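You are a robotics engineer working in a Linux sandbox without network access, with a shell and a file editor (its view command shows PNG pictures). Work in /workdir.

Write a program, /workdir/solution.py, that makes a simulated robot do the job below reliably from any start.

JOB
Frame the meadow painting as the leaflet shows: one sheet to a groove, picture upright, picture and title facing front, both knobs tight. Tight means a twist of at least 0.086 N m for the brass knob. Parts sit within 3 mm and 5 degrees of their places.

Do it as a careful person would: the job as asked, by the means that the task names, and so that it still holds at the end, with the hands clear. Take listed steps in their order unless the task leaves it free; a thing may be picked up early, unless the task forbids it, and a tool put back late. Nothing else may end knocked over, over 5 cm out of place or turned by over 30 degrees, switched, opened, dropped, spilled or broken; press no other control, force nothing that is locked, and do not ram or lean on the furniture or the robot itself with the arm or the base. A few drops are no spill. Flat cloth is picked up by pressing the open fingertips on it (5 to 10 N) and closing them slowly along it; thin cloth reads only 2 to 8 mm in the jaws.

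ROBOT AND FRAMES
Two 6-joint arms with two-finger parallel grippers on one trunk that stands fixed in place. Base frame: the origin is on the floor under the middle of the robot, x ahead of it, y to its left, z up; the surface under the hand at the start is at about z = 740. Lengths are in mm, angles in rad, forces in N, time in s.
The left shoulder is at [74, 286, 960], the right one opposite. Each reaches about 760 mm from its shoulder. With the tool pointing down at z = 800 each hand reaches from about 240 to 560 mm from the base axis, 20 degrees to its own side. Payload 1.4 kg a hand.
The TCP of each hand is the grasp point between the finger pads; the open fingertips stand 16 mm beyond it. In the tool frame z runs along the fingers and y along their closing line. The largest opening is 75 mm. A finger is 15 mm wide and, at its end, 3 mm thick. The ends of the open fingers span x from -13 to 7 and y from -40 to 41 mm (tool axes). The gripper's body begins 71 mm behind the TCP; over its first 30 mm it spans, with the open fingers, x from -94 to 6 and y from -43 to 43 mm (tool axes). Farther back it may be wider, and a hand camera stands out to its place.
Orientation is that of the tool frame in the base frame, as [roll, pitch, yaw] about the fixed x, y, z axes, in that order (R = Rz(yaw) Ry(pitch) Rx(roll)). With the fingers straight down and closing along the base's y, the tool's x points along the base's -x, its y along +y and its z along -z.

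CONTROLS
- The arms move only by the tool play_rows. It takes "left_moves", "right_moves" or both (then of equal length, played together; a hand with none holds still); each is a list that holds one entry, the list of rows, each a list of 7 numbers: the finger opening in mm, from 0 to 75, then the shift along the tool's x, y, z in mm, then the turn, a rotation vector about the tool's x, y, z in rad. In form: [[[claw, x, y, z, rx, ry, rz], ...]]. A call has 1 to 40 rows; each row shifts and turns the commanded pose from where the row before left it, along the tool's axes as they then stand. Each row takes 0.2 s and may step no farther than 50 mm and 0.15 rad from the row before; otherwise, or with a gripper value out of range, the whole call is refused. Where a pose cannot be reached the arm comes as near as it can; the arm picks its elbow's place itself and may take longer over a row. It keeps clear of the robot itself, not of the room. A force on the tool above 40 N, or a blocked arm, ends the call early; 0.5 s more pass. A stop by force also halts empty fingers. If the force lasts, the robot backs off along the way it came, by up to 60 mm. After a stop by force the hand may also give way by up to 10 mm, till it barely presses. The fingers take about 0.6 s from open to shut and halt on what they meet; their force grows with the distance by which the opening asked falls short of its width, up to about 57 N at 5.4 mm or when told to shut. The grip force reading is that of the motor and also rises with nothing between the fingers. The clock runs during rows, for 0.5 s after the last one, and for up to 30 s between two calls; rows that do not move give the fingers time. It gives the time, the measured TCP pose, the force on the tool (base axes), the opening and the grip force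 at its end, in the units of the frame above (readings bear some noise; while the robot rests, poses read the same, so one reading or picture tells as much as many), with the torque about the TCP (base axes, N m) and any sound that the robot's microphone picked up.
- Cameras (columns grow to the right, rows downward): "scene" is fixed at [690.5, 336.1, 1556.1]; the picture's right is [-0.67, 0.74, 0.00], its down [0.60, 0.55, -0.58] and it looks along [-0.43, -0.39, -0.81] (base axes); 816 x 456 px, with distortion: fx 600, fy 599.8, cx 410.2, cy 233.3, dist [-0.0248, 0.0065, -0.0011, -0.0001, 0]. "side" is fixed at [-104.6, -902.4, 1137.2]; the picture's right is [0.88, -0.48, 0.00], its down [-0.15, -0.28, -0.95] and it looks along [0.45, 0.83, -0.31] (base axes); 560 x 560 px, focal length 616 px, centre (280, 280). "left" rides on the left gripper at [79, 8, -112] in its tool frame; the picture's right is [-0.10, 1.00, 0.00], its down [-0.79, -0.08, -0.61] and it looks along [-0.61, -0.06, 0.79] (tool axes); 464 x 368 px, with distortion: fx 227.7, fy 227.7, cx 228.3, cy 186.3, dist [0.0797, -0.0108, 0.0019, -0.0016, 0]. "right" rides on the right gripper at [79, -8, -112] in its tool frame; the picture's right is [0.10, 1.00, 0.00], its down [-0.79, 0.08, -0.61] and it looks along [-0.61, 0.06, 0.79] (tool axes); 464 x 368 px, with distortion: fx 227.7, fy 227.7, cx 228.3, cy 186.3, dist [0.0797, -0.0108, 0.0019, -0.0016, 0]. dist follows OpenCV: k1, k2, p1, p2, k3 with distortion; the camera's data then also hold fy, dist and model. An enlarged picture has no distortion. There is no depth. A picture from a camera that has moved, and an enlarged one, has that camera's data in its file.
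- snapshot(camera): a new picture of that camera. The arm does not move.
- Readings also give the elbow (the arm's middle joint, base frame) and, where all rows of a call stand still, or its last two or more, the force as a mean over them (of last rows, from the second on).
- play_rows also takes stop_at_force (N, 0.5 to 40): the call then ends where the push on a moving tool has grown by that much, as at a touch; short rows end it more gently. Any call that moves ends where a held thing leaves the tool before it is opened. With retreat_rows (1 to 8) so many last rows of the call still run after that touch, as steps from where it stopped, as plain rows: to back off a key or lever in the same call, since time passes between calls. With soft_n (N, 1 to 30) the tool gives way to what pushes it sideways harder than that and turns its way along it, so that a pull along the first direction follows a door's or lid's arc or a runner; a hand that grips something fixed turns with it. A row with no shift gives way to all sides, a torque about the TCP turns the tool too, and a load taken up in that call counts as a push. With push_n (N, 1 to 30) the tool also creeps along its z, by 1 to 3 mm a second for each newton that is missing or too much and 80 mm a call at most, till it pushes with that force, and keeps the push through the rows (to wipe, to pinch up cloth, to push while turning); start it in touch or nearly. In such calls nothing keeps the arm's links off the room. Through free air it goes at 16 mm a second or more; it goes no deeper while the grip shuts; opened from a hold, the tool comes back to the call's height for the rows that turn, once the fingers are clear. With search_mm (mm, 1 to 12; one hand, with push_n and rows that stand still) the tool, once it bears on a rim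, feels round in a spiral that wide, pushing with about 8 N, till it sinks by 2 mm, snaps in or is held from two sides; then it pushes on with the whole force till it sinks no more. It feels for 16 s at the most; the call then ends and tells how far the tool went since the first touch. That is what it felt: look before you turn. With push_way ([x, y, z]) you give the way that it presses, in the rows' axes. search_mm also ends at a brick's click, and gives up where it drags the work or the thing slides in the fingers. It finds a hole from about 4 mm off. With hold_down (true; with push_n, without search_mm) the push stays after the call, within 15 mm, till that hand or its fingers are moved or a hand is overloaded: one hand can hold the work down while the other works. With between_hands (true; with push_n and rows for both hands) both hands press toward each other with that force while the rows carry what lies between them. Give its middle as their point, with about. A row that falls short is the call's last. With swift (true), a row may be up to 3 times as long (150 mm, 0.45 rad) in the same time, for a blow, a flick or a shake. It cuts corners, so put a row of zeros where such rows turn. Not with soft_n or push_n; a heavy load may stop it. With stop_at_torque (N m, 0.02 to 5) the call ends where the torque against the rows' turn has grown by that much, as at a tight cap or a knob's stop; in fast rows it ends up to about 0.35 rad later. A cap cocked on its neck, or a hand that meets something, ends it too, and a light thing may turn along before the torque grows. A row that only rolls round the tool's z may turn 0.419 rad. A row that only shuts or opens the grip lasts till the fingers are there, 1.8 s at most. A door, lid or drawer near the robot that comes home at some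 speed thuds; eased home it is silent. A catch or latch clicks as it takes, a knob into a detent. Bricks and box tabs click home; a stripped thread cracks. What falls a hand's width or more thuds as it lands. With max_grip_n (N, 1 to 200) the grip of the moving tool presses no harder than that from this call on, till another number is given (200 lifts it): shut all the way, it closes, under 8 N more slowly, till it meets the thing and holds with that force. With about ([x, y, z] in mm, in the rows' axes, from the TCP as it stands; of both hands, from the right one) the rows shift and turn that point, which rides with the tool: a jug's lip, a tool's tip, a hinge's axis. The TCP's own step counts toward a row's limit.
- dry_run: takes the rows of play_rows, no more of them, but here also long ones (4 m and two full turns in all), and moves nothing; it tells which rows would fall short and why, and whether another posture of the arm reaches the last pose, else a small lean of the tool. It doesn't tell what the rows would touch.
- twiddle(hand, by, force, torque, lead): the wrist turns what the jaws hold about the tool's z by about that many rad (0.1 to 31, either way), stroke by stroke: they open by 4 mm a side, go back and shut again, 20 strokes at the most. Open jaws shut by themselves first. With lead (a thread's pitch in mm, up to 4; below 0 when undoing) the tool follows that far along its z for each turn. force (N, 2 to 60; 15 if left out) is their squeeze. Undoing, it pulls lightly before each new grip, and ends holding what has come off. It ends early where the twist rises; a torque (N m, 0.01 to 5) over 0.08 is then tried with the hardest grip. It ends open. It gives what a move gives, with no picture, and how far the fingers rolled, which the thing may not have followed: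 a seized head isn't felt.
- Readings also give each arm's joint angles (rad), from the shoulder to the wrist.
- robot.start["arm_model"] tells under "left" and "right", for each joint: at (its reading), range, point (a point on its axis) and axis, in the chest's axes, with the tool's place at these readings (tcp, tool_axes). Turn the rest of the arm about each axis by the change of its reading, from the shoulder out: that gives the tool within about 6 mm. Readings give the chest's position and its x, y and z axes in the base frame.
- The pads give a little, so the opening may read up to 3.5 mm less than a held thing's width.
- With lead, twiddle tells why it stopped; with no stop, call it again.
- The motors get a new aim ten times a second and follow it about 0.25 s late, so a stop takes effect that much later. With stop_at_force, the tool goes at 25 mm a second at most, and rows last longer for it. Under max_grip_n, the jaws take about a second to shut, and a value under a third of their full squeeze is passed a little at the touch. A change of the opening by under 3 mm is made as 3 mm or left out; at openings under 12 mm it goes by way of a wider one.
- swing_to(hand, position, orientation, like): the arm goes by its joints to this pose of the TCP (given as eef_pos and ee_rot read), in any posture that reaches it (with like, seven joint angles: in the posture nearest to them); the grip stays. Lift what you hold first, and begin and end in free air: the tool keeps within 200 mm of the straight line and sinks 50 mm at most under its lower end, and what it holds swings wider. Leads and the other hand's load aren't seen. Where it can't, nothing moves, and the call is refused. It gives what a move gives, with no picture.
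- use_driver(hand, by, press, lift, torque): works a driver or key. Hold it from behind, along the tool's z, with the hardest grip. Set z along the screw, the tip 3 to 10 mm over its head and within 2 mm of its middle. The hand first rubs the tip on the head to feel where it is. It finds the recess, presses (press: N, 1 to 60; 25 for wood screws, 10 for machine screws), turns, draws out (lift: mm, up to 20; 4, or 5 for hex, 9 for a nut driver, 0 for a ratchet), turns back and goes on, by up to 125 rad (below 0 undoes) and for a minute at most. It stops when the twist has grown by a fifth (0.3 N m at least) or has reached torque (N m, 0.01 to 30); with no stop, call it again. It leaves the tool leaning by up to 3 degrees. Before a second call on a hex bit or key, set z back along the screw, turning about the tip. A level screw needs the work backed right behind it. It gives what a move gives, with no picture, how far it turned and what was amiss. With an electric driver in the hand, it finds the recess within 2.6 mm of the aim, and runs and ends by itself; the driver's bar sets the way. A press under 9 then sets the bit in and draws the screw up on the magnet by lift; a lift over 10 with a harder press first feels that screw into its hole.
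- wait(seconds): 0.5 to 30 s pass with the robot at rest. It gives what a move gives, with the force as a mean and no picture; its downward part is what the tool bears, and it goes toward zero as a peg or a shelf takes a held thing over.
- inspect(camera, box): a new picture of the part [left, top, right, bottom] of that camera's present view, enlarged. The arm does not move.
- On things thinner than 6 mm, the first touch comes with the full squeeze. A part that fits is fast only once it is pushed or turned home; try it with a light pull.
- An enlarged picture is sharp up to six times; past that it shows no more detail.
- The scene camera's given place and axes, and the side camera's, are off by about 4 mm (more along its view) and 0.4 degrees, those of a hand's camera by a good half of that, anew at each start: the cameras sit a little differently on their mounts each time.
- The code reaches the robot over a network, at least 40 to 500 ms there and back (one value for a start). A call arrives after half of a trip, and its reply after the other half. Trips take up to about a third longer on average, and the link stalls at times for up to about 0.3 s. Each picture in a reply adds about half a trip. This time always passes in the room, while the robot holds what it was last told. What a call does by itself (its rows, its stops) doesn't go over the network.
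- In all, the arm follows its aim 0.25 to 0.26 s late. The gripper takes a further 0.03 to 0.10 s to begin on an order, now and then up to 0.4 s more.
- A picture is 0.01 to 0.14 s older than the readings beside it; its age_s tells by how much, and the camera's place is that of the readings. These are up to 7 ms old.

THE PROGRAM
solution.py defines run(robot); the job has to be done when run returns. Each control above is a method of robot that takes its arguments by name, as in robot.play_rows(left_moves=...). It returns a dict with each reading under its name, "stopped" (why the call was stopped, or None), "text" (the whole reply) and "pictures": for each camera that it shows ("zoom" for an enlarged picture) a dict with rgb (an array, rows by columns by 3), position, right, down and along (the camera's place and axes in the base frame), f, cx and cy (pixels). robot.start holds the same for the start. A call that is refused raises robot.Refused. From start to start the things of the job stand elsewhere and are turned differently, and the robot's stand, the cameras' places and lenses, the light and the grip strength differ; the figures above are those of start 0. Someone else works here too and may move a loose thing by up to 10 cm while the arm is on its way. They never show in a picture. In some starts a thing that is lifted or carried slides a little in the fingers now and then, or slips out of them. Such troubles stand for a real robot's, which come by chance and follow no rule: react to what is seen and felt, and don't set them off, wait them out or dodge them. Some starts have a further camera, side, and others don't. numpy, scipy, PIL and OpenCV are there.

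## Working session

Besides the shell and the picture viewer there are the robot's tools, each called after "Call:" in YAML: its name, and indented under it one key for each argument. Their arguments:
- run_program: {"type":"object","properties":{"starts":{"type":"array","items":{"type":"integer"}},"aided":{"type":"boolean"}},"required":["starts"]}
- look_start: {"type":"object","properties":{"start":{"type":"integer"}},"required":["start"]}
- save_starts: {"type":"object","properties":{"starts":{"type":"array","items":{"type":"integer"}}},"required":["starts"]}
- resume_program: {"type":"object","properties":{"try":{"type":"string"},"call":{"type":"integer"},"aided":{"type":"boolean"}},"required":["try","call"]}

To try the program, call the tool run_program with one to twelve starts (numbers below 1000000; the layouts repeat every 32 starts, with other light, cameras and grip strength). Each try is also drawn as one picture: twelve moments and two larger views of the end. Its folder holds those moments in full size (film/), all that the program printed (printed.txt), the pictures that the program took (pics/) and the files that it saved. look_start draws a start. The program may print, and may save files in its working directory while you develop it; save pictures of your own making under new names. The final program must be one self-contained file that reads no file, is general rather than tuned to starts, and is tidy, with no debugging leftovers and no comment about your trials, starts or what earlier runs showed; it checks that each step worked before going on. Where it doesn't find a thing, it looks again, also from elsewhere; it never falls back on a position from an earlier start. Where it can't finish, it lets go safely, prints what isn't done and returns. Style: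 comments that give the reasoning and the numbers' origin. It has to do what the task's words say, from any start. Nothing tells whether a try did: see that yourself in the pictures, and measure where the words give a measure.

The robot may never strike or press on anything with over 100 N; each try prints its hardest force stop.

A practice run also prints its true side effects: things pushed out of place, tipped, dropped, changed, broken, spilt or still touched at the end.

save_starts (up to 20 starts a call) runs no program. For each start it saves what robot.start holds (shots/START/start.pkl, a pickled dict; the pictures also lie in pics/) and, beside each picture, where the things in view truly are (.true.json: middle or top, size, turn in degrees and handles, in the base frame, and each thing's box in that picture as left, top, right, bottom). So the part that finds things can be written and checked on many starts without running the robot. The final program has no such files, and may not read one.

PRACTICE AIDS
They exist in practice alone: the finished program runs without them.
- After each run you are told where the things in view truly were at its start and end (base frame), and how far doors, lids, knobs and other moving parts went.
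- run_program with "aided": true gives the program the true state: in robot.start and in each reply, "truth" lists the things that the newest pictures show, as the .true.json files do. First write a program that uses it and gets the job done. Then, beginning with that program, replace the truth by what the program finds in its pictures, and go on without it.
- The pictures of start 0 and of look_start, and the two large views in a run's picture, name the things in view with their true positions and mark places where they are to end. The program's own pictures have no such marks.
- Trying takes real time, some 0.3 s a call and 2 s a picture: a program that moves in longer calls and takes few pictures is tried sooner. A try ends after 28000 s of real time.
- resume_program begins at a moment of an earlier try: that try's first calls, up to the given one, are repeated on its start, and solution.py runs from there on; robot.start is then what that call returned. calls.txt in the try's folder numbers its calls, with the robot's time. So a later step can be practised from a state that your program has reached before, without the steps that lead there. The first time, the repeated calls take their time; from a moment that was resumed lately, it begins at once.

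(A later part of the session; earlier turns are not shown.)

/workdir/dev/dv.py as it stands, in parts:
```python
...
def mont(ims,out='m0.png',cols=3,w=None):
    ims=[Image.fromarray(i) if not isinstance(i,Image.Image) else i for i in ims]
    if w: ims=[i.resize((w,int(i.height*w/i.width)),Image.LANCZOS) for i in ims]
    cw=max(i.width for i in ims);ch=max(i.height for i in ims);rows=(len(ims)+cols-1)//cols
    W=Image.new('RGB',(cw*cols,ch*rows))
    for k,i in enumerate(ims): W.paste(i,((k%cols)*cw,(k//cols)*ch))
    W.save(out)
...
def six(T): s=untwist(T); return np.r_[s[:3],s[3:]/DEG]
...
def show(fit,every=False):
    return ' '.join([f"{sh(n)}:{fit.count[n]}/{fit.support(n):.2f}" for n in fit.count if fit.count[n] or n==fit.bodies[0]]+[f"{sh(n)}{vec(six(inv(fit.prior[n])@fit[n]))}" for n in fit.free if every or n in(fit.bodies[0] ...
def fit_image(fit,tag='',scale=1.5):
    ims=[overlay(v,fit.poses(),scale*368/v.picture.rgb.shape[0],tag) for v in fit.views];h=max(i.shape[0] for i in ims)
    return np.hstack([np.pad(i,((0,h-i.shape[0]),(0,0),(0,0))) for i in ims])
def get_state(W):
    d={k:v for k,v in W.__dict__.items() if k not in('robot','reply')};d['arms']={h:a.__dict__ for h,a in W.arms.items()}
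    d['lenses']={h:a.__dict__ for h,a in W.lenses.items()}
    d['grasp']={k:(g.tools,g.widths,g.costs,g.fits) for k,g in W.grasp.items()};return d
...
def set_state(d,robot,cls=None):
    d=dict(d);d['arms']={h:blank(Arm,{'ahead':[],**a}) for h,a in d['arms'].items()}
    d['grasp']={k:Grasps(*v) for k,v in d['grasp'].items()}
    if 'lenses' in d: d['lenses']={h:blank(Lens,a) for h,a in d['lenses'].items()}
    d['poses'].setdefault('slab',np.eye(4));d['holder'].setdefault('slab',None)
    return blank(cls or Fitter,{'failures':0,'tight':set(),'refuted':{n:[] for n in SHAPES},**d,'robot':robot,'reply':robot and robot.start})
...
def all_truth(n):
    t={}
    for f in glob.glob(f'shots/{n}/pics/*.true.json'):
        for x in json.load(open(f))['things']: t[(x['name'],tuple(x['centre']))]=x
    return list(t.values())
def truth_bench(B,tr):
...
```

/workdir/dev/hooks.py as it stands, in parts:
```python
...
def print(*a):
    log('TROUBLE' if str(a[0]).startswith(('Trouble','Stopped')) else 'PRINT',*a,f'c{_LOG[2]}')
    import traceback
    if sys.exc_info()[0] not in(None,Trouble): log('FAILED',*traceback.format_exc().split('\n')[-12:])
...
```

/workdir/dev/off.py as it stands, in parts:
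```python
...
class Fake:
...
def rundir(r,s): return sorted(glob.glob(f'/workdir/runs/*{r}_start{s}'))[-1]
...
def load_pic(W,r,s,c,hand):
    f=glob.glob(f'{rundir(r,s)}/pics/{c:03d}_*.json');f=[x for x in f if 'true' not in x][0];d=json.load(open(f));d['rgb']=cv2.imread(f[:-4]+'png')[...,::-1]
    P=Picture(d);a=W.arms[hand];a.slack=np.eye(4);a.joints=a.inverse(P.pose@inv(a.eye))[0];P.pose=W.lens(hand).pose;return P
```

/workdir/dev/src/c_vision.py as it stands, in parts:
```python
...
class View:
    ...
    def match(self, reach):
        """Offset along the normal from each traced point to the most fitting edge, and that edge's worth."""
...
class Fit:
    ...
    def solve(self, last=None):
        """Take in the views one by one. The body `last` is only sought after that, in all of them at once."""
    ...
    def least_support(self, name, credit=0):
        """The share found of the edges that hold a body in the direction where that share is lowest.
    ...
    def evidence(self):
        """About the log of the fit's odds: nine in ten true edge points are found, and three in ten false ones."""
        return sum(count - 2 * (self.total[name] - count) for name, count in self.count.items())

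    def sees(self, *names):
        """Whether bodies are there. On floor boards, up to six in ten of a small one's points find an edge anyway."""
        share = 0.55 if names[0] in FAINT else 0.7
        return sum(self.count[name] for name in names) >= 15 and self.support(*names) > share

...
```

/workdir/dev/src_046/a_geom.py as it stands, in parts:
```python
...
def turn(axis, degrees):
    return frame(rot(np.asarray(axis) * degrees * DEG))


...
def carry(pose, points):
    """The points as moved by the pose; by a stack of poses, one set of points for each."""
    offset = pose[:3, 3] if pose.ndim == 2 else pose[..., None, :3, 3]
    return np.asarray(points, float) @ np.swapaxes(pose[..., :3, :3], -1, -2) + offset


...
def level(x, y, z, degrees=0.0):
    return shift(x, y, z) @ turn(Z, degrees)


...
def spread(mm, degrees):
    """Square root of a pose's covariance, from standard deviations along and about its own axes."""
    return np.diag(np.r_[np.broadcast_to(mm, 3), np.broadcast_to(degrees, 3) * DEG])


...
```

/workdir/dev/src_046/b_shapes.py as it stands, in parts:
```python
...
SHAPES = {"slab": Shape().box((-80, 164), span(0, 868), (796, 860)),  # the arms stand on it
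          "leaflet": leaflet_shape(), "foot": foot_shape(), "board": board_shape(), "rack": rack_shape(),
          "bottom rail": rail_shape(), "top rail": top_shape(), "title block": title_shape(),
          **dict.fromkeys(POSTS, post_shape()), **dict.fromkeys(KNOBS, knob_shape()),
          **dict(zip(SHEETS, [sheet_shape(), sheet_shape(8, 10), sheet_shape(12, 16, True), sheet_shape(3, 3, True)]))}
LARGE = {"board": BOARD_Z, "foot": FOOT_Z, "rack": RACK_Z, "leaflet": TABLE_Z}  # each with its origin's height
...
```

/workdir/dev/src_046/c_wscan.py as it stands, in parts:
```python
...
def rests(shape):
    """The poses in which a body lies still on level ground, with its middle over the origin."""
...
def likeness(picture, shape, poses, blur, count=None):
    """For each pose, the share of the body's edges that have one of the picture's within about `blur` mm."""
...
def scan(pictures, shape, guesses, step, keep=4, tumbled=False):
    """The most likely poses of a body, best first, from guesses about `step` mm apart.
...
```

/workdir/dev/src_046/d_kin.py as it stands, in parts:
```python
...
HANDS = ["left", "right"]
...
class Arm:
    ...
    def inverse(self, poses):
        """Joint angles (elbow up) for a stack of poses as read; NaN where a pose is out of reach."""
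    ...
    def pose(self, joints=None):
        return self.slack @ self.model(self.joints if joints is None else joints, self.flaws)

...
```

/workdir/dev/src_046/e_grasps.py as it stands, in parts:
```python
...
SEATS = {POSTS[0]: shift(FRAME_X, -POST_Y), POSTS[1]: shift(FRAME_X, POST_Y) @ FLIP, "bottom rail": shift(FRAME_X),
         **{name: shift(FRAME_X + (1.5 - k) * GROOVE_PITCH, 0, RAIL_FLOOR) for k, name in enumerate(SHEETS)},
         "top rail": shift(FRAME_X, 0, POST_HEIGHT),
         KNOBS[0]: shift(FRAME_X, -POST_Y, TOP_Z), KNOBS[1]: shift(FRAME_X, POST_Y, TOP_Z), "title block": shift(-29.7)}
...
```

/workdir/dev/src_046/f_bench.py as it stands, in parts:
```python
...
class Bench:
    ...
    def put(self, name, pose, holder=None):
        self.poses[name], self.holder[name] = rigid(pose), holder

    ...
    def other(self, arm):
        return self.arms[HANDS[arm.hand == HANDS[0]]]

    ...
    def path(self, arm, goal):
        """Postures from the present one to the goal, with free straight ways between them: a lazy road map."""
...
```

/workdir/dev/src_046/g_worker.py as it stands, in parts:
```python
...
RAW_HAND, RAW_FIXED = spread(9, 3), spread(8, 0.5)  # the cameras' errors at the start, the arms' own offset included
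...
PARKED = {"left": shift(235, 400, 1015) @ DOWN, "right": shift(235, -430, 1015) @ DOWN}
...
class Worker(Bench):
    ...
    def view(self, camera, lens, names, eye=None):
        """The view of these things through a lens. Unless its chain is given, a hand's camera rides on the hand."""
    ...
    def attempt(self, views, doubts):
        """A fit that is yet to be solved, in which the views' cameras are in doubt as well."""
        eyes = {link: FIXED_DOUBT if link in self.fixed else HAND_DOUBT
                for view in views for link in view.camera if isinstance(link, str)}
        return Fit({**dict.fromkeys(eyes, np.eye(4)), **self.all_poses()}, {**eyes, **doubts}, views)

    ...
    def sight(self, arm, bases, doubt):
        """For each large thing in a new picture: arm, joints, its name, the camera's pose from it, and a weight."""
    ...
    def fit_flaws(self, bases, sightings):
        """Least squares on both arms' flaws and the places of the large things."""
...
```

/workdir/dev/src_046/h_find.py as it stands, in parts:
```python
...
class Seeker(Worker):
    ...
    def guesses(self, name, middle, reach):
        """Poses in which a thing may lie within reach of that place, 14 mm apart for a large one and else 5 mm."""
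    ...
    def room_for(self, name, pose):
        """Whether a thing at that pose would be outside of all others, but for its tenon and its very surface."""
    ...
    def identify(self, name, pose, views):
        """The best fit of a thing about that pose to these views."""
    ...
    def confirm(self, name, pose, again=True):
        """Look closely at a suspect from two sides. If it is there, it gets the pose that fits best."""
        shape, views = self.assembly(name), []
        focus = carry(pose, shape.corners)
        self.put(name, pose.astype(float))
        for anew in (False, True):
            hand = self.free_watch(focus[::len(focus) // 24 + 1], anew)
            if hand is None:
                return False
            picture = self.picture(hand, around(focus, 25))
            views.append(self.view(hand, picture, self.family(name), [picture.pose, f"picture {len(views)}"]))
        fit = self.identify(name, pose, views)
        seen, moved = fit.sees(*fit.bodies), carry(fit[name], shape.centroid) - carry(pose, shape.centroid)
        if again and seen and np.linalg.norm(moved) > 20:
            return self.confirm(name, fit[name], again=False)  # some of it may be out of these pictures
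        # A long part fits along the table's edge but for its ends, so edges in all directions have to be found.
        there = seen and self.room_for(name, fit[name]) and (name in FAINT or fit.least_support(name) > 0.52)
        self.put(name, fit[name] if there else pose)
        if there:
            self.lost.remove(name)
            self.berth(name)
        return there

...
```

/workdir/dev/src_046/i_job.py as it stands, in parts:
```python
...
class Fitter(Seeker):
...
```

View /workdir/m0.png

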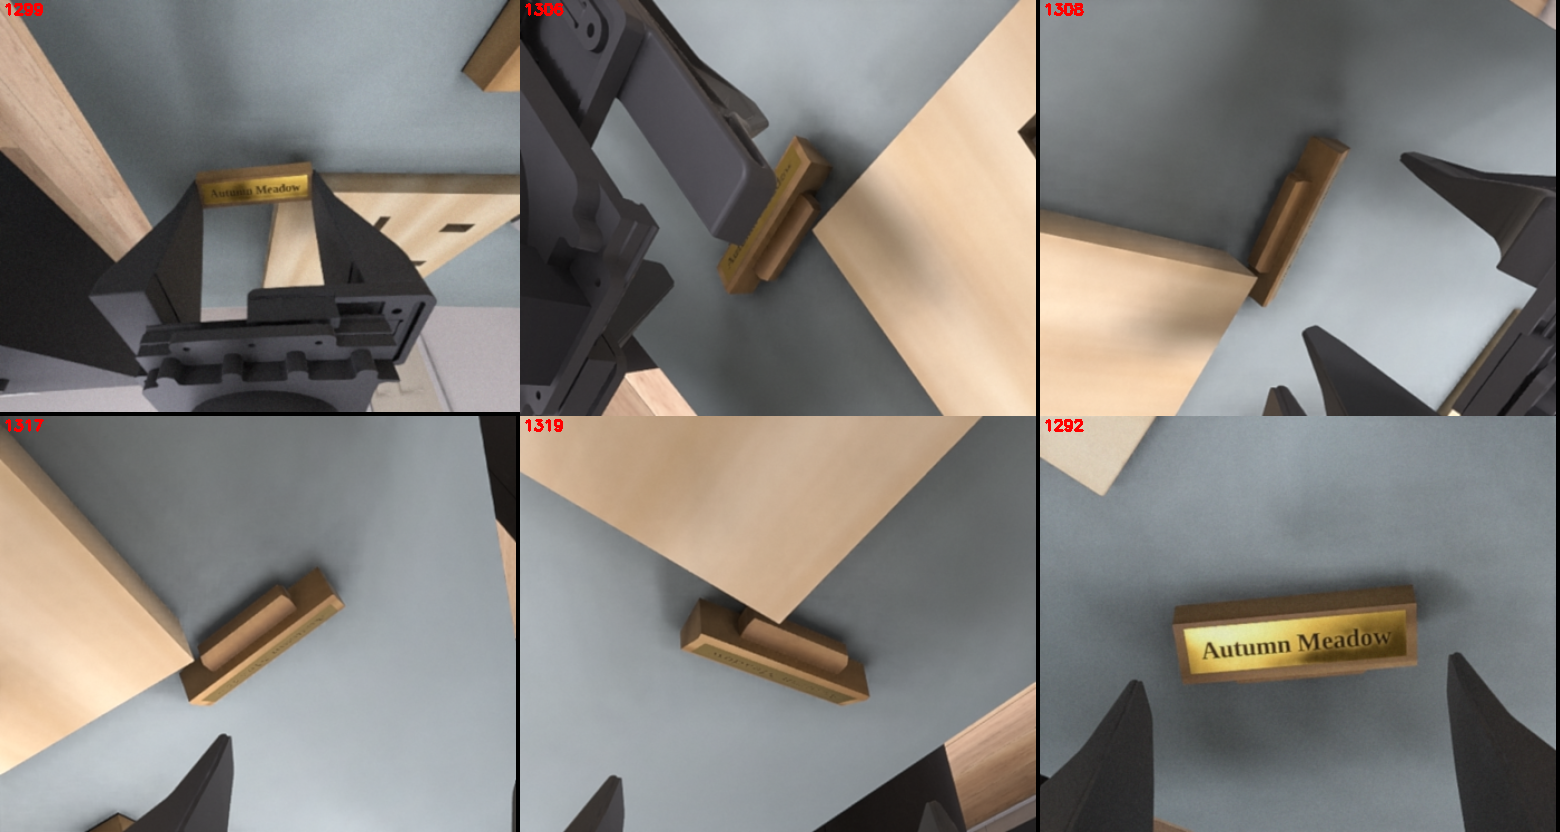

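```bash
cd /workdir; cat dev/dv.py | head -120; ls runs/048_start25/pics | grep png | sort -n | head -50 | tr '\n' ' '; cat runs/048_start25/pics/1317_zoom.json | head -40; cat dev/src/b_shapes.py
```

```text
# dev helpers (exec after the src files)
import pickle,time,json,sys,os
from PIL import Image,ImageDraw
np.set_printoptions(precision=2, suppress=True, linewidth=200)
def overlay(view,poses,scale=1,text='',col=None):
    view.trace(poses,5);px=view.project(poses)
    im=cv2.resize(view.picture.rgb,None,fx=scale,fy=scale,interpolation=cv2.INTER_CUBIC)
    off,w=view.match(1.2)
    for p,o,k in zip(px,off,w):
        c=(0,200,0) if abs(o)<1 and k>0.3 else (255,0,0)
        cv2.circle(im,(int(round((p[0]+.5)*scale*4-2)),int(round((p[1]+.5)*scale*4-2))),3,col or c,-1,cv2.LINE_AA,2)
    cv2.putText(im,text,(3,14),0,0.45,(0,0,255),1,cv2.LINE_AA)
    return im
def mont(ims,out='m0.png',cols=3,w=None):
    ims=[Image.fromarray(i) if not isinstance(i,Image.Image) else i for i in ims]
    if w: ims=[i.resize((w,int(i.height*w/i.width)),Image.LANCZOS) for i in ims]
    cw=max(i.width for i in ims);ch=max(i.height for i in ims);rows=(len(ims)+cols-1)//cols
    W=Image.new('RGB',(cw*cols,ch*rows))
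    for k,i in enumerate(ims): W.paste(i,((k%cols)*cw,(k//cols)*ch))
    W.save(out)
def rpose(r,h): return frame(Rotation.from_euler('xyz',r[h+'_ee_rot']).as_matrix(), r[h+'_eef_pos'])
def six(T): s=untwist(T); return np.r_[s[:3],s[3:]/DEG]
def tpose(t,dz=0): return level(t['centre'][0],t['centre'][1],t['centre'][2]+dz,t['yaw']+90)
def sh(n): return {'first upright':'u1','second upright':'u2','first knob':'k1','second knob':'k2','left':'L','right':'R'}.get(n,n.split()[0] if not n.startswith('picture') else 'p'+n[-1])
def vec(v,d=1): return str(np.round(v,d).tolist()).replace(', ',' ').replace('-0.0','0').replace('0.0 ','0 ').replace('0.0]','0]')
def show(fit,every=False):
    return ' '.join([f"{sh(n)}:{fit.count[n]}/{fit.support(n):.2f}" for n in fit.count if fit.count[n] or n==fit.bodies[0]]+[f"{sh(n)}{vec(six(inv(fit.prior[n])@fit[n]))}" for n in fit.free if every or n in(fit.bodies[0],'foot')])
def fit_image(fit,tag='',scale=1.5):
    ims=[overlay(v,fit.poses(),scale*368/v.picture.rgb.shape[0],tag) for v in fit.views];h=max(i.shape[0] for i in ims)
    return np.hstack([np.pad(i,((0,h-i.shape[0]),(0,0),(0,0))) for i in ims])
def get_state(W):
    d={k:v for k,v in W.__dict__.items() if k not in('robot','reply')};d['arms']={h:a.__dict__ for h,a in W.arms.items()}
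    d['lenses']={h:a.__dict__ for h,a in W.lenses.items()}
    d['grasp']={k:(g.tools,g.widths,g.costs,g.fits) for k,g in W.grasp.items()};return d
def blank(cls,d):
    o=cls.__new__(cls);o.__dict__.update(d);return o
def set_state(d,robot,cls=None):
    d=dict(d);d['arms']={h:blank(Arm,{'ahead':[],**a}) for h,a in d['arms'].items()}
    d['grasp']={k:Grasps(*v) for k,v in d['grasp'].items()}
    if 'lenses' in d: d['lenses']={h:blank(Lens,a) for h,a in d['lenses'].items()}
    d['poses'].setdefault('slab',np.eye(4));d['holder'].setdefault('slab',None)
    return blank(cls or Fitter,{'failures':0,'tight':set(),'refuted':{n:[] for n in SHAPES},**d,'robot':robot,'reply':robot and robot.start})
def true_world(tr):
    t={}
    for x in tr: t.setdefault(x['name'],[]).append(x)
    P=dict(foot=tpose(t['frame foot'][0],11),board=tpose(t['frame parts board'][0],11),rack=tpose(t['sheet rack'][0],-6))
    for n,(b,T) in STORED.items(): P[n]=P[b]@T
    return P
def all_truth(n):
    t={}
    for f in glob.glob(f'shots/{n}/pics/*.true.json'):
        for x in json.load(open(f))['things']: t[(x['name'],tuple(x['centre']))]=x
    return list(t.values())
def truth_bench(B,tr):
    t={x['name']:x for x in tr};P=true_world(tr);flat=spread((3,3,0),(0,0,1))
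    for n in('foot','board','rack'): B.put(n,P[n])
    for n,(b,T) in STORED.items(): B.put(n,T,b)
    if 'frame leaflet' in t: L=tpose(t['frame leaflet']);L[2,3]=740;B.put('leaflet',L@shift(-96.5))
    else: B.put('leaflet',level(P['foot'][0,3]+110,P['foot'][1,3],740))
    for n in('bottom rail','title block'):
        if n in t: B.put(n,tpose(t[n])@turn(Y,t[n]['tilt'])@shift(z=-5 if n[0]=='b' else -4))
    return B
import glob
000_left.png 000_right.png 000_scene.png 000_side.png 004_scene.png 005_side.png 008_left.png 010_left.png 013_left.png 016_left.png 018_left.png 021_left.png 023_left.png 026_left.png 029_left.png 033_right.png 036_right.png 039_right.png 043_right.png 046_right.png 048_right.png 051_right.png 054_right.png 056_right.png 059_right.png 062_right.png 064_zoom.png 067_zoom.png 069_right.png 072_zoom.png 074_left.png 077_zoom.png 080_scene.png 081_side.png 082_zoom.png 083_zoom.png 084_zoom.png 085_zoom.png 086_zoom.png 087_zoom.png 088_zoom.png 089_zoom.png 090_zoom.png 091_zoom.png 092_zoom.png 094_zoom.png 095_zoom.png 096_zoom.png 097_zoom.png 098_zoom.png {"position": [240.1, -360.4, 916.5], "right": [-0.8342, 0.3121, 0.4547], "down": [0.5424, 0.3152, 0.7787], "along": [0.0996, 0.8962, -0.4323], "f": 510.3, "cx": 344.0, "cy": 356.3, "age_s": 0.033}

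# ---------------------------------------------------------------------------
# The kit, measured in enlarged pictures. All bodies have x toward the back of
# the frame, y to its left and z up.
# ---------------------------------------------------------------------------

TABLE_Z = 740.0
FOOT_Z, BOARD_Z, RACK_Z = 762.0, 761.0, 749.0  # top faces, which hold the origins of these three
FRAME_X = 14.0  # plane of the frame on the foot
POST_Y = 64.0
POST_HEIGHT, STUD_HEIGHT = 157.0, 28.0
POST_TENON, RAIL_TENON, TITLE_TENON = 16.0, 10.0, 8.0
RAIL_LENGTH = 100.6
RAIL_FLOOR = 14.0  # the sheets stand on the floor of the bottom rail's channel
GROOVE_PITCH, GROOVE_WIDTH = 6.2, 3.1
SHEET_WIDTH, SHEET_HEIGHT = 112.0, 148.0
TOP_HEIGHT = 20.0
THREAD, PITCH = 4.6, 0.8  # a knob slides down its stud to this height; from there on it is screwed
SHEETS = ["backing board", "meadow painting", "window mount", "clear pane"]  # from the rear groove to the front one
POSTS, KNOBS = ["first upright", "second upright"], ["first knob", "second knob"]


def foot_shape():
    shape = Shape().box(span(0, 96), span(0, 190), (-20, 0))
    for side in (-1, 1):
        shape.rim(span(FRAME_X, 22.8), span(side * POST_Y, 12.8), 0)
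    return shape.rim(span(FRAME_X, 10.8), span(0, 60.8), 0).rim(span(-29, 8.8), span(0, 40.8), 0)


def board_shape():
    shape = Shape().box(span(0, 190), span(0, 260), (-20.7, 0))
    return shape.rim(span(0, 8.8), span(85, 40.8), 0).rim(span(45, 10.8), span(-65, 60.8), 0)


def rack_shape():
    shape = Shape().box(span(0, 160), span(0, 280), (-8, 0))
    for x, y, side in itertools.product((-50, 52), (-70, 70), (-1, 1)):
        shape.box(span(x + side * 5.5, 8), span(y, 80), (0, 22))
    return shape


def post_shape():
    """Origin on the shoulder above the tenon; the grooves face +y."""
    shape, top = Shape(), POST_HEIGHT
    shape.block((-16, 16), (-7, 7), (0, top)).tenon(11, 6, POST_TENON)
    shape.rod(0, 0, (top, top + STUD_HEIGHT - 1), 2.4).rim((-16, 16), (-7, 7), top)
    shape.line((-16, 13, 0), (-16, -7, 0), (16, -7, 0), (16, 13, 0))
    walls = [-16] + [k * GROOVE_PITCH + s * GROOVE_WIDTH / 2 for k in (-1.5, -0.5, 0.5, 1.5) for s in (-1, 1)] + [16]
    for a, b in zip(walls[::2], walls[1::2]):
        # The last 4 mm of each rib are bevelled as a lead-in for the sheets.
        shape.block((a, b), (7, 13), (0, top - 2)).line((a, 13, 0), (b, 13, 0))
    for x in walls:
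        # One rib looks like the next, so in full length they would outvote the edges that tell them apart.
        shape.line((x, 13, top - 4), (x, 13, 0 if abs(x) == 16 else top - 30))
    return shape.line((-16, -7, 0), (-16, -7, top)).line((16, -7, 0), (16, -7, top))


def rail_shape():
    """Origin on the shoulder above the tenon."""
    ys = span(0, RAIL_LENGTH)
    half = [(16, 0), (16, 20), (11.7, 20), (11.7, RAIL_FLOOR)]
    shape = Shape().profile(half + [(-x, z) for x, z in half[::-1]], ys).tenon(5, 30, RAIL_TENON)
    return shape.block((-16, 16), ys, (0, RAIL_FLOOR)).block((-16, -11.7), ys, (0, 20)).block((11.7, 16), ys, (0, 20))


def top_shape():
    """Origin under the middle. Only the channel for the sheets tells the underside from the top."""
    shape = Shape().box(span(0, 32), span(0, 142), (0, TOP_HEIGHT)).rim(span(0, 23.7), span(0, 116.3), 0)
    for y, z in itertools.product((-POST_Y, POST_Y), (0, TOP_HEIGHT)):
        shape.ring(0, y, z, 3.15, 8)
    return shape


def title_shape():
    """Origin on the shoulder above the tenon; the plate is on the sloping face."""
    section, ys = [(-8, 0), (8, 0), (8, 16), (0, 16), (-8, 2)], span(0, 68)
    shape = Shape().profile(section, ys).solid([(x, y, z) for x, z in section for y in ys])
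    low, high = (-7.5, 3.5), (-1.1, 14.8)
    shape.line(*[(x, y, z) for (x, z), y in ((low, -31), (low, 31), (high, 31), (high, -31), (low, -31))])
    return shape.tenon(4, 20, TITLE_TENON)


def knob_shape():
    """Origin under the middle: a knurled collar with a ball on it."""
    return Shape().rod(0, 0, (1.5, 10), 8.9).ring(0, 0, 10, 8.9).ball((0, 0, 15.3), 6.3)


def sheet_shape(side=0.0, end=0.0, window=False):
    """Origin under the middle of the lower edge. A picture or a window may leave borders of these widths."""
    xs, ys, zs = (-1, 1), span(0, SHEET_WIDTH), (0, SHEET_HEIGHT)
    shape, (a, b), (c, d) = Shape().box(xs, ys, zs), span(0, SHEET_WIDTH - 2 * side), (end, SHEET_HEIGHT - end)
    for x in xs[:bool(side) + window]:
        shape.line((x, a, c), (x, b, c), (x, b, d), (x, a, d), (x, a, c))
    if window:
        shape.opaque = (Shape().block(xs, (ys[0], a), zs).block(xs, (b, ys[1]), zs)
                        .block(xs, ys, (0, c)).block(xs, ys, (d, SHEET_HEIGHT)).solids)
    return shape


def leaflet_shape():
    """Origin under the lower edge of its sheet, which leans back by 30 degrees on a stand with two ribs."""
    shape = Shape().line((0, -210, 1), (153, -210, 265), (153, 210, 265), (0, 210, 1)).rim((0, 193), (-210, 210), 1)
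    shape.solid([(x + back, y, z) for x, z in ((0, 0), (153, 265)) for y in (-210, 210) for back in (0, 2)])
    for rib in (-126, 126):
        shape.line((5, rib, 1), (183, rib, 1), (123, rib, 210))
        shape.solid([(x, y, z) for x, z in ((2, 0), (183, 0), (123, 210)) for y in span(rib, 2)])
    return shape


# The robot's mast, and the table.
SURROUNDINGS = Shape().block((-100, 30), span(0, 120), (860, 1800)).block((0, 2000), span(0, 3000), (0, TABLE_Z))
# Till the large things are found, the hands stay above the uprights' studs, and farther out above the leaflet.
UNEXPLORED = copy.deepcopy(SURROUNDINGS).block((170, 2000), span(0, 3000), (0, 935))
UNEXPLORED.block((600, 2000), span(0, 3000), (0, 985))

SHAPES = {"slab": Shape().box((-80, 164), span(0, 868), (796, 860)),  # the arms stand on it
          "leaflet": leaflet_shape(), "foot": foot_shape(), "board": board_shape(), "rack": rack_shape(),
          "bottom rail": rail_shape(), "top rail": top_shape(), "title block": title_shape(),
          **dict.fromkeys(POSTS, post_shape()), **dict.fromkeys(KNOBS, knob_shape()),
          **dict(zip(SHEETS, [sheet_shape(), sheet_shape(8, 10), sheet_shape(12, 16, True), sheet_shape(3, 3, True)]))}

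LARGE = {"board": BOARD_Z, "foot": FOOT_Z, "rack": RACK_Z, "leaflet": TABLE_Z}  # each with its origin's height
FAINT = ["board", "rack", *SHEETS, *KNOBS]  # pale, clear or shiny: a good part of their edges may not show

# Where the board and the rack keep their parts.
STORED = {POSTS[0]: ("board", shift(62, 85)), POSTS[1]: ("board", shift(62, 15)),
          KNOBS[0]: ("board", shift(-62, 105)), KNOBS[1]: ("board", shift(-62, 60)),
          "top rail": ("board", shift(-58, -45)),
          **{name: ("rack", shift(x, y)) for name, (x, y) in zip(SHEETS, [(52, -70), (52, 70), (-50, -70), (-50, 70)])}}
# The board has slots for these two as well, but they mostly lie about.
SLOTS = {"bottom rail": ("board", shift(45, -65)), "title block": ("board", shift(0, 85))}


# A finger is a wedge with a straight edge at x = 6. Its sections: z, the x of the slanting edge, thickness.
FINGER = np.array([(16, -6, 3), (-8, -26, 6), (-26, -44, 10), (-42, -66, 16), (-56, -95, 21), (-71, -95, 21)], float)


@functools.lru_cache(maxsize=None)
def hand_shape(opening):
    """The hand without its camera, in the tool's frame; measured in side views."""
    shape = Shape()
    for side in (-1, 1):
        for pair in zip(FINGER, FINGER[1:]):
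            shape.solid([(x, side * (opening / 2 + y), z) for z, far, thick in pair
                         for x, y in ((6, 0), (6, thick), (far, 0), (far, min(thick, 3 + thick / 3)))])
    shape.block((-95, 6), (-42, 42), (-93, -64)).block((-96, -73), (-14, 14), (-110, -93))
    return shape.rod(-44, 0, (-198, -93), 30)
```

```bash
cd /workdir; cat > /tmp/r25.py <<'E'
exec(open('dev/off.py').read())
import re
def survey_replay(r,s):
    R=Fake(s);W=truth_bench(Fitter(R),all_truth(s));R.W=W;W.lost.clear()
    for n in('bottom rail','title block'): W.holder.pop(n,None)
    bases=("foot","board","rack");S=[]
    fs=sorted(glob.glob(f'{rundir(r,s)}/pics/0[0-6]?_*.png'))
    for f in fs:
        c,h=re.match(r'(\d+)_(\w+)',os.path.basename(f)).groups();c=int(c)
        if c==0 or h not in HANDS or c>63: continue
        a=W.arms[h];o=W.other(a);o.joints=o.inverse(PARKED[o.hand])[0]
        P=load_pic(W,r,s,c,h);W.picture=lambda *x,P=P:P
        S+=W.sight(a,bases,RAW_HAND/(1 if sum(x[0] is a for x in S)<6 else 3));W.fit_flaws(bases,S)
    del W.picture
    return W
W=survey_replay('048',25);pickle.dump(get_state(W),open('/tmp/w25.pkl','wb'))
for n in LARGE: print(n,six(W.pose(n)))
E
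. dev/env; time python /tmp/r25.py; python - <<'E'
import json
for c in (1292,1306,1308,1317,1319,1100,1102,1104,1106):
    import glob
    for f in glob.glob(f'/workdir/runs/048_start25/pics/{c}_*.json'): print(c,json.load(open(f))['position'])
E
```

```text
board [ 380.84 -358.21  761.      0.      0.     -2.14]
foot [ 390.48 -101.67  762.      0.      0.      7.16]
rack [373.39 193.07 749.     0.     0.     1.03]
leaflet [535.22 -88.24 740.     0.     0.    -7.  ]
1292 [368.1, 70.7, 879.4]
1306 [415.1, -352.6, 1026.2]
1308 [201.2, -499.1, 972.1]
1317 [240.1, -360.4, 916.5]
1319 [379.4, -322.0, 899.1]
1100 [245.4, -157.6, 804.9]
1104 [318.7, -213.8, 927.5]
1106 [172.7, -115.0, 952.7]
real	0m13.277s
user	0m12.530s
sys	0m0.378s
```

```bash
cd /workdir; cat > /tmp/r25b.py <<'E'
exec(open('dev/off.py').read())
name='title block';ims=[]
for pair in((1317,1319),(1306,1308),(1348,1350),(1423,1425)):
    W=set_state(pickle.load(open('/tmp/w25.pkl','rb')),None)
    for n in SEATS:
        if n!=name: W.put(n,SEATS[n],'foot')
    a=W.arms['left'];a.joints=a.inverse(PARKED['left'])[0]
    pose=level(275,-222,748,-45)@turn(Y,90);W.put(name,pose);W.lost={name};views=[]
    for c in pair:
        P=load_pic(W,'048',25,c,'right');W.arms['right'].opening=75
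        views.append(W.view('right',P,[name],[P.pose,f'picture {len(views)}']))
    fit=W.identify(name,pose,views)
    print(pair,show(fit,True),six(fit[name]),'sees',fit.sees(name),'room',W.room_for(name,fit[name]),'least',round(fit.least_support(name),2))
    ims.append(fit_image(fit,str(pair),1.0))
mont(ims,cols=2,w=900)
E
. dev/env; time python /tmp/r25b.py
```

```text
(1317, 1319) title:200/0.68 p0[-0.2 0.4 0.1 -0.1 0 0] p1[0.3 -0.1 0 0 0 0] title[-1.0 -1.4 -1.0 0.2 1.3 -0.1] [ 271.85 -205.57  747.      1.13    0.96  -83.95] sees False room True least 0.2
(1306, 1308) title:183/0.68 p0[-0.1 0.1 0 0 0 0] p1[0 0.1 0 0 0 0] title[-0.7 0.1 -1.1 -0.1 0 -0.3] [ 276.8  -210.66  746.86   -0.08    0.02  -83.7 ] sees False room True least 0.33
(1348, 1350) title:248/0.80 p0[-0.8 0.5 0.2 -0.1 -0.1 0] p1[0.8 0 0.2 0 0.1 0] title[-1.3 -1.2 -0.7 -0.2 2.7 -0.8] [ 272.88 -204.69  747.33    1.81    2.4   -83.57] sees True room True least 0.33
(1423, 1425) title:253/0.77 p0[0.1 0.4 0 0 0 0] p1[0.1 -0.5 0.3 0 0 0] title[0.4 0.3 1.5 0.2 2.8 -1.2] [ 273.19 -206.58  749.52    2.25    2.14  -83.85] sees True room True least 0.24
real	0m14.583s
user	0m13.785s
sys	0m0.627s
```

View /workdir/m0.png

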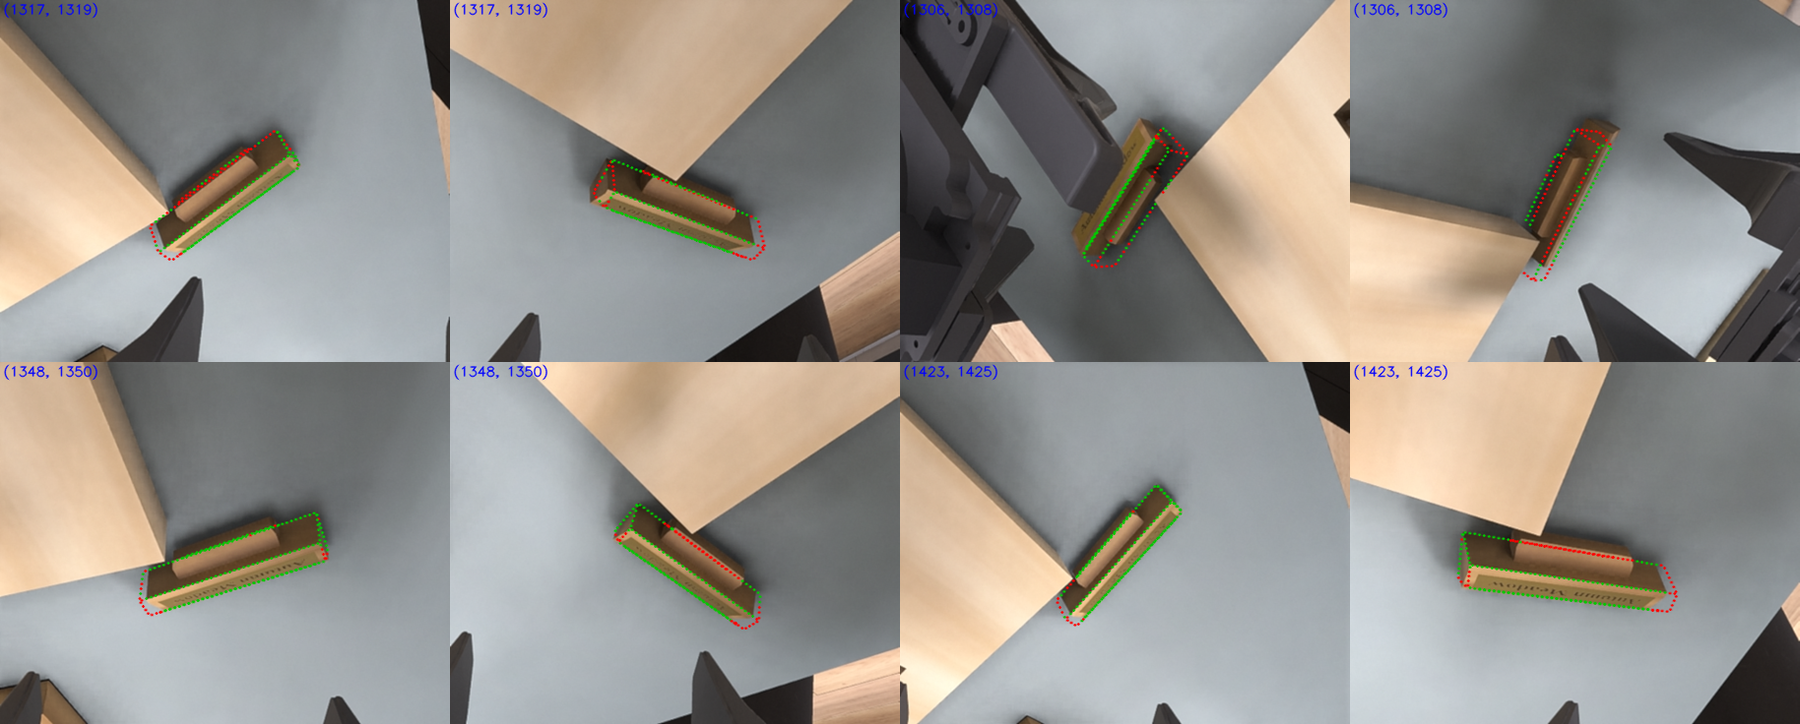

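```bash
cd /workdir; cat > /tmp/r25c.py <<'E'
exec(open('dev/off.py').read())
name='title block';ims=[];shape=SHAPES[name]
for r in rests(shape): print(six(r))
for pair in((1317,1319),(1348,1350)):
    W=set_state(pickle.load(open('/tmp/w25.pkl','rb')),None)
    for n in SEATS:
        if n!=name: W.put(n,SEATS[n],'foot')
    a=W.arms['left'];a.joints=a.inverse(PARKED['left'])[0]
    pose=level(275,-210,748,-84)@turn(Y,90);W.put(name,pose);W.lost={name};views=[]
    for c in pair:
        P=load_pic(W,'048',25,c,'right');W.arms['right'].opening=75
        views.append(W.view('right',P,[name],[P.pose,f'picture {len(views)}']))
    pics=[v.picture for v in views];fits=[]
    cands=[level(x,y,740,a)@r for r in rests(shape) for a in(-84,96) for x,y in((275,-207),)]
    sc=scan(pics,shape,W.guesses(name,carry(pose,shape.centroid),20),4)
    for k,c in enumerate(list(sc)+cands):
        W.put(name,c.astype(float));f=W.attempt(views,{name:spread(3,5)}).solve(name);fits.append(f)
        print('scan' if k<len(sc) else 'cand',show(f)[:16],f.evidence(),six(f[name]),round(f.least_support(name),2),np.round([likeness(p,shape,f[name][None],.6)[0] for p in pics],2))
    for f in sorted(fits,key=lambda f:-f.evidence())[:2]: ims.append(fit_image(f,str(pair),1.3))
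mont(ims,cols=2,w=900)
E
. dev/env; time python /tmp/r25c.py
```

```text
[   3.47   -0.      7.94   -0.   -119.74   -0.  ]
[-0. -0.  8. -0.  0.  0.]
[-4. -0.  8. -0. 90.  0.]
scan title:292/0.64 t -34 [ 271.87 -207.81  748.06  -73.87   66.18   74.12] 0.6 [0.73 0.68]
scan title:200/0.68 t 10 [ 270.34 -204.53  745.58   -0.56    1.79  -82.4 ] 0.18 [0.7  0.62]
scan title:199/0.67 t 5 [ 269.73 -205.3   746.34   -1.28    2.8   -81.35] 0.16 [0.7  0.56]
scan title:205/0.70 t 29 [ 274.16 -204.46  746.03    2.91   -1.31  -86.32] 0.27 [0.61 0.66]
cand title:192/0.61 t -52 [ 272.33 -209.35  746.92  -82.    -90.58  -54.78] 0.48 [0.59 0.57]
cand title:115/0.53 t -85 [ 273.12 -200.84  745.77   93.65  -89.41   57.18] 0.24 [0.43 0.41]
cand title:213/0.72 t 45 [ 272.62 -204.71  746.02    0.32    1.22  -83.27] 0.37 [0.65 0.63]
cand title:208/0.55 t -126 [ 273.23 -208.87  743.08    0.61   -4.4    94.16] 0.35 [0.4  0.37]
cand title:201/0.49 t -213 [ 272.51 -201.07  747.95   60.     60.67  -69.63] 0.39 [0.43 0.35]
cand title:289/0.64 t -41 [ 272.21 -208.17  748.16  -73.87   66.17   74.02] 0.6 [0.66 0.71]
scan title:320/0.67 t -2 [ 272.52 -207.9   748.29  -73.79   66.09   74.08] 0.61 [0.71 0.7 ]
scan title:247/0.79 t 117 [ 272.95 -204.72  747.31    2.04    2.2   -83.81] 0.33 [0.58 0.36]
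scan title:318/0.66 t -8 [ 271.97 -207.95  748.27  -73.79   66.1    74.14] 0.61 [0.66 0.68]
scan title:228/0.78 t 96 [ 272.11 -206.02  745.58    1.75    2.14  -83.7 ] 0.23 [0.29 0.31]
cand title:209/0.62 t -47 [ 272.19 -208.75  746.06  -81.14  -90.11  -54.18] 0.41 [0.59 0.6 ]
cand title:141/0.61 t -43 [ 271.41 -200.93  745.8    96.71  -88.17   55.25] 0.2 [0.52 0.47]
cand title:227/0.77 t 91 [ 272.45 -207.36  747.26    2.54    2.35  -84.11] 0.15 [0.3  0.35]
cand title:231/0.57 t -123 [ 273.54 -210.47  745.25    1.84   -2.57   95.65] 0.25 [0.28 0.4 ]
cand title:230/0.53 t -184 [ 272.5  -202.12  749.32   56.17   62.88  -69.66] 0.25 [0.5  0.33]
cand title:301/0.63 t -53 [ 272.83 -208.46  748.12  -72.14   64.81   75.08] 0.58 [0.64 0.55]
real	0m3.698s
user	0m3.462s
sys	0m0.231s
```

View /workdir/m0.png

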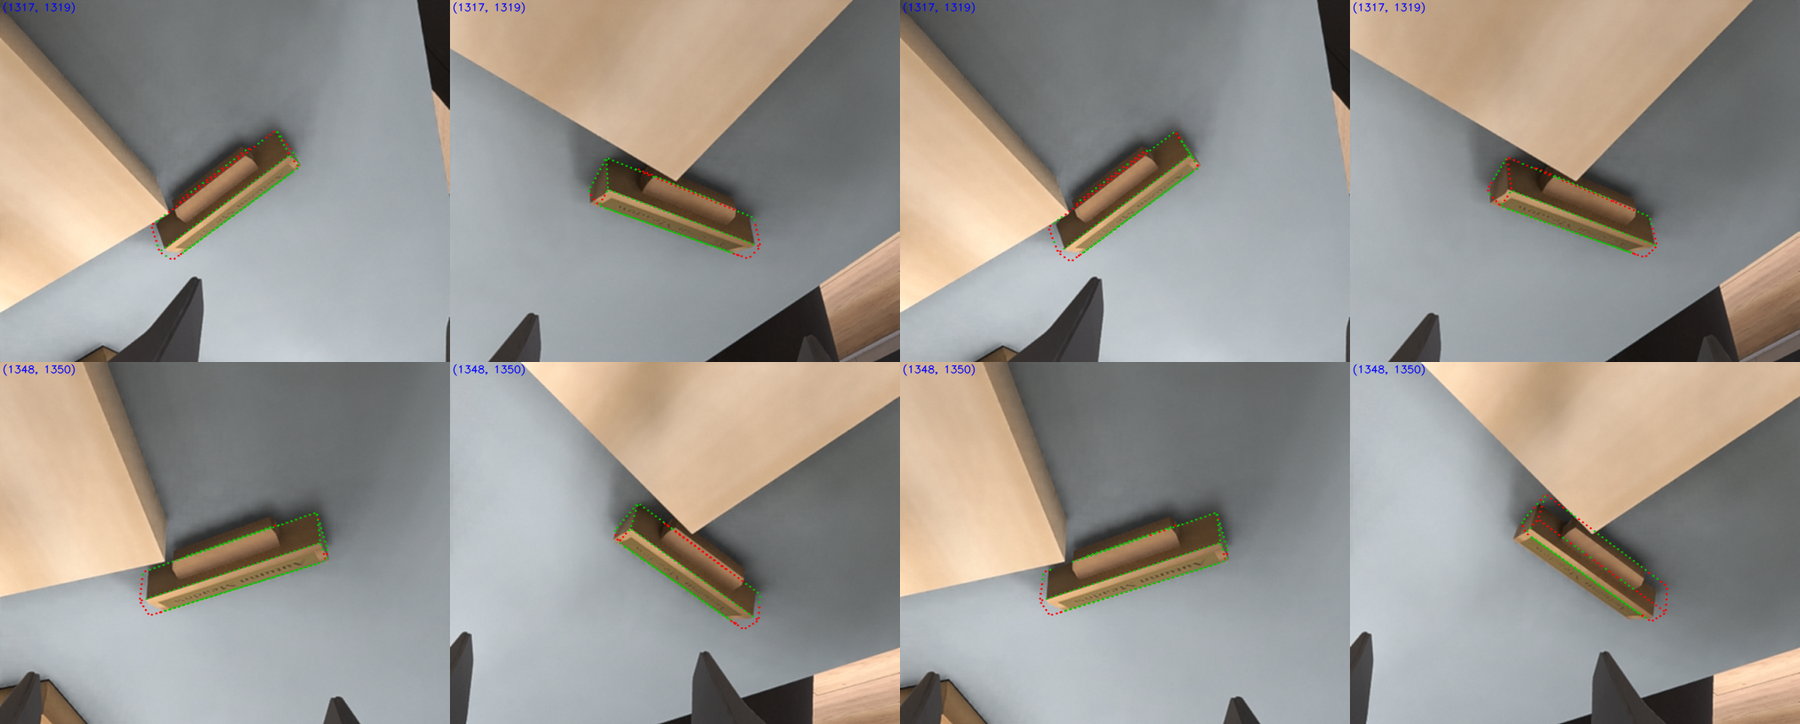

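```bash
cd /workdir; sed -i 's/for f in sorted(fits,key=lambda f:-f.evidence())\[:2\]: ims.append(fit_image(f,str(pair),1.3))/ims.append(fit_image(fits[0],str(pair),2.4)[200:-120])/; s/mont(ims,cols=2,w=900)/mont(ims,cols=1,w=1900)/' /tmp/r25c.py; . dev/env; python /tmp/r25c.py >/dev/null; sed -n 95,253p dev/src/a_geom.py
```

```text
def apart(a, b):
    """Distance (mm) and angle (degrees) between two poses."""
    six = untwist(inv(a) @ b)
    return np.linalg.norm(six[:3]), np.linalg.norm(six[3:]) / DEG


def blend(a, b, part):
    """The pose that lies `part` of the straight way from a to b."""
    return frame(a[:3, :3] @ rot(part * rotvec(inv(a) @ b)), a[:3, 3] + part * (b[:3, 3] - a[:3, 3]))


def spread(mm, degrees):
    """Square root of a pose's covariance, from standard deviations along and about its own axes."""
    return np.diag(np.r_[np.broadcast_to(mm, 3), np.broadcast_to(degrees, 3) * DEG])


class Balls:
    """A cluster of balls, as a screen that hides what is behind it."""

    def __init__(self, middles, radii):
        self.middles, self.radii = middles, radii

    def hides(self, points, eye, grow=0.0):
        way = points - eye
        part = np.clip(way @ (self.middles - eye).T / (way ** 2).sum(axis=1, keepdims=True), 0, 1)
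        misses = np.linalg.norm(eye + part[..., None] * way[:, None] - self.middles, axis=2)
        return (misses < self.radii + grow).any(axis=1)


class Shape:
    """A body as the cameras see it (edges, round outlines) and as it blocks (convex solids)."""

    def __init__(self):
        self.edges, self.rods, self.balls, self.solids, self.corners = [], [], [], [], np.zeros((0, 3))
        self.opaque = self.solids

    def bound(self):
        middle = (self.corners.min(axis=0) + self.corners.max(axis=0)) / 2
        return Balls(middle[None], np.linalg.norm(self.corners - middle, axis=1).max())

    def centroid(self):
        points = np.random.default_rng(0).uniform(self.corners.min(axis=0), self.corners.max(axis=0), (20000, 3))
        return points[self.gap(points) < 0].mean(axis=0)

    def solid(self, points):
        hull = ConvexHull(points)
        self.solids.append(np.unique(hull.equations.round(6), axis=0))
        self.corners = np.r_[self.corners, np.asarray(points, float)[hull.vertices]]
        return self

    def join(self, other, pose):
        """Take in the straight edges and the solids of another body that has this pose."""
        self.edges += list(carry(pose, other.edges))
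        self.solids += [planes @ inv(pose) for planes in other.solids]
        self.corners = np.r_[self.corners, carry(pose, other.corners)]
        return self

    def line(self, *points):
        self.edges += [(a, b) for a, b in zip(points, points[1:])]
        return self

    def block(self, xs, ys, zs):
        return self.solid(list(itertools.product(xs, ys, zs)))

    def box(self, xs, ys, zs):
        for z in zs:
            self.rim(xs, ys, z)
        for x, y in itertools.product(xs, ys):
            self.line((x, y, zs[0]), (x, y, zs[1]))
        return self.block(xs, ys, zs)

    def rim(self, xs, ys, z):
        (a, b), (c, d) = xs, ys
        return self.line((a, c, z), (b, c, z), (b, d, z), (a, d, z), (a, c, z))

    def tenon(self, x, y, depth):
        """A tenon of these half widths under the origin. Its last 2.8 mm taper by 1.3 mm; the bend hardly shows."""
        ribs = [[(a * x, b * y, 0), (a * x, b * y, 2.8 - depth), (a * (x - 1.3), b * (y - 1.3), -depth)]
                for a, b in itertools.product((-1, 1), repeat=2)]
        for rib in ribs:
            self.line(*rib)
        self.rim((-x, x), (-y, y), 0).rim((1.3 - x, x - 1.3), (1.3 - y, y - 1.3), -depth)
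        return self.solid(np.concatenate(ribs))

    def profile(self, outline, ys):
        """Edges of an outline in x and z that is drawn out along y."""
        for y in ys:
            self.line(*[(x, y, z) for x, z in outline + outline[:1]])
        for x, z in outline:
            self.line((x, ys[0], z), (x, ys[1], z))
        return self

    def ring(self, x, y, z, radius, sides=16):
        # The chords straddle the circle, so that on average they lie on it.
        reach = radius * 1.5 / (0.5 + np.cos(np.pi / sides))
        angles = np.linspace(0, 2 * np.pi, sides + 1)
        return self.line(*[(x + reach * np.cos(a), y + reach * np.sin(a), z) for a in angles])

    def rod(self, x, y, zs, radius):
        self.rods.append((x, y, zs, radius))
        angles = np.arange(12) * np.pi / 6
        return self.solid([(x + radius * np.cos(a), y + radius * np.sin(a), z) for a in angles for z in zs])

    def ball(self, middle, radius):
        self.balls.append((np.array(middle, float), radius))
        ways = np.array([w for w in itertools.product((-1, 0, 1), repeat=3) if any(w)], float)
        return self.solid(middle + 0.97 * radius * unit(ways))

    def outline(self, eye):
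        """All straight edges, and the outlines that the rods and balls have for an eye at that place."""
        edges = list(self.edges)
        for middle, radius in self.balls:
            across = np.linalg.svd([eye - middle])[2][1:]
            angles = np.linspace(0, 2 * np.pi, 17)
            rim = middle + 1.01 * radius * np.c_[np.cos(angles), np.sin(angles)] @ across
            edges += zip(rim, rim[1:])
        for x, y, zs, radius in self.rods:
            to_eye = eye[:2] - (x, y)
            far = np.linalg.norm(to_eye)
            if far > 1.5 * radius:
                for side in (-1, 1):
                    a = np.arctan2(to_eye[1], to_eye[0]) + side * np.arccos(radius / far)
                    edges.append([(x + radius * np.cos(a), y + radius * np.sin(a), z) for z in zs])
        return np.array(edges, float).reshape(-1, 2, 3)

    def hides(self, points, eye, grow=-0.15):
        """Which of the points lie behind this body for the eye (all in the body's frame)."""
        hidden, near = np.zeros(len(points), bool), self.bound.hides(points, eye, 1)
        points = points[near].T
        for planes in self.opaque if near.any() else ():
            outside = planes[:, :3] @ points + planes[:, 3:] - grow
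            rate = planes[:, :3] @ (eye[:, None] - points)
            cut = -outside / np.where(np.abs(rate) < 1e-9, 1e-9, rate)
            enter = np.where(rate <= -1e-9, cut, 0).max(axis=0)
            leave = np.where(rate > -1e-9, cut, 1).min(axis=0)
            hidden[near] |= (leave > np.maximum(enter, 0)) & (enter < 1)
        return hidden

    def gap(self, points):
        """Distance of each point from this body (a lower bound; below 0 inside)."""
        beyond = points - np.clip(points, self.corners.min(axis=0), self.corners.max(axis=0))
        gap = np.sqrt(np.einsum("...k,...k->...", beyond, beyond))
        near = gap < 60
        faces = np.min([(p[:, :3] @ points[near].T + p[:, 3:]).max(axis=0) for p in self.solids], axis=0)
        gap[near] = np.where(gap[near] > 0, np.maximum(gap[near], faces), faces)
        return gap

    def beads(self, spacing=12):
        """Points on the corners and along the edges."""
        runs = [np.linspace(a, b, int(np.linalg.norm(np.subtract(a, b)) / spacing) + 2) for a, b in self.edges]
        points = np.concatenate([self.corners] + runs)
        return points[np.unique(np.round(points / 5), axis=0, return_index=True)[1]]


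def span(middle, size):
    return middle - size / 2, middle + size / 2
```

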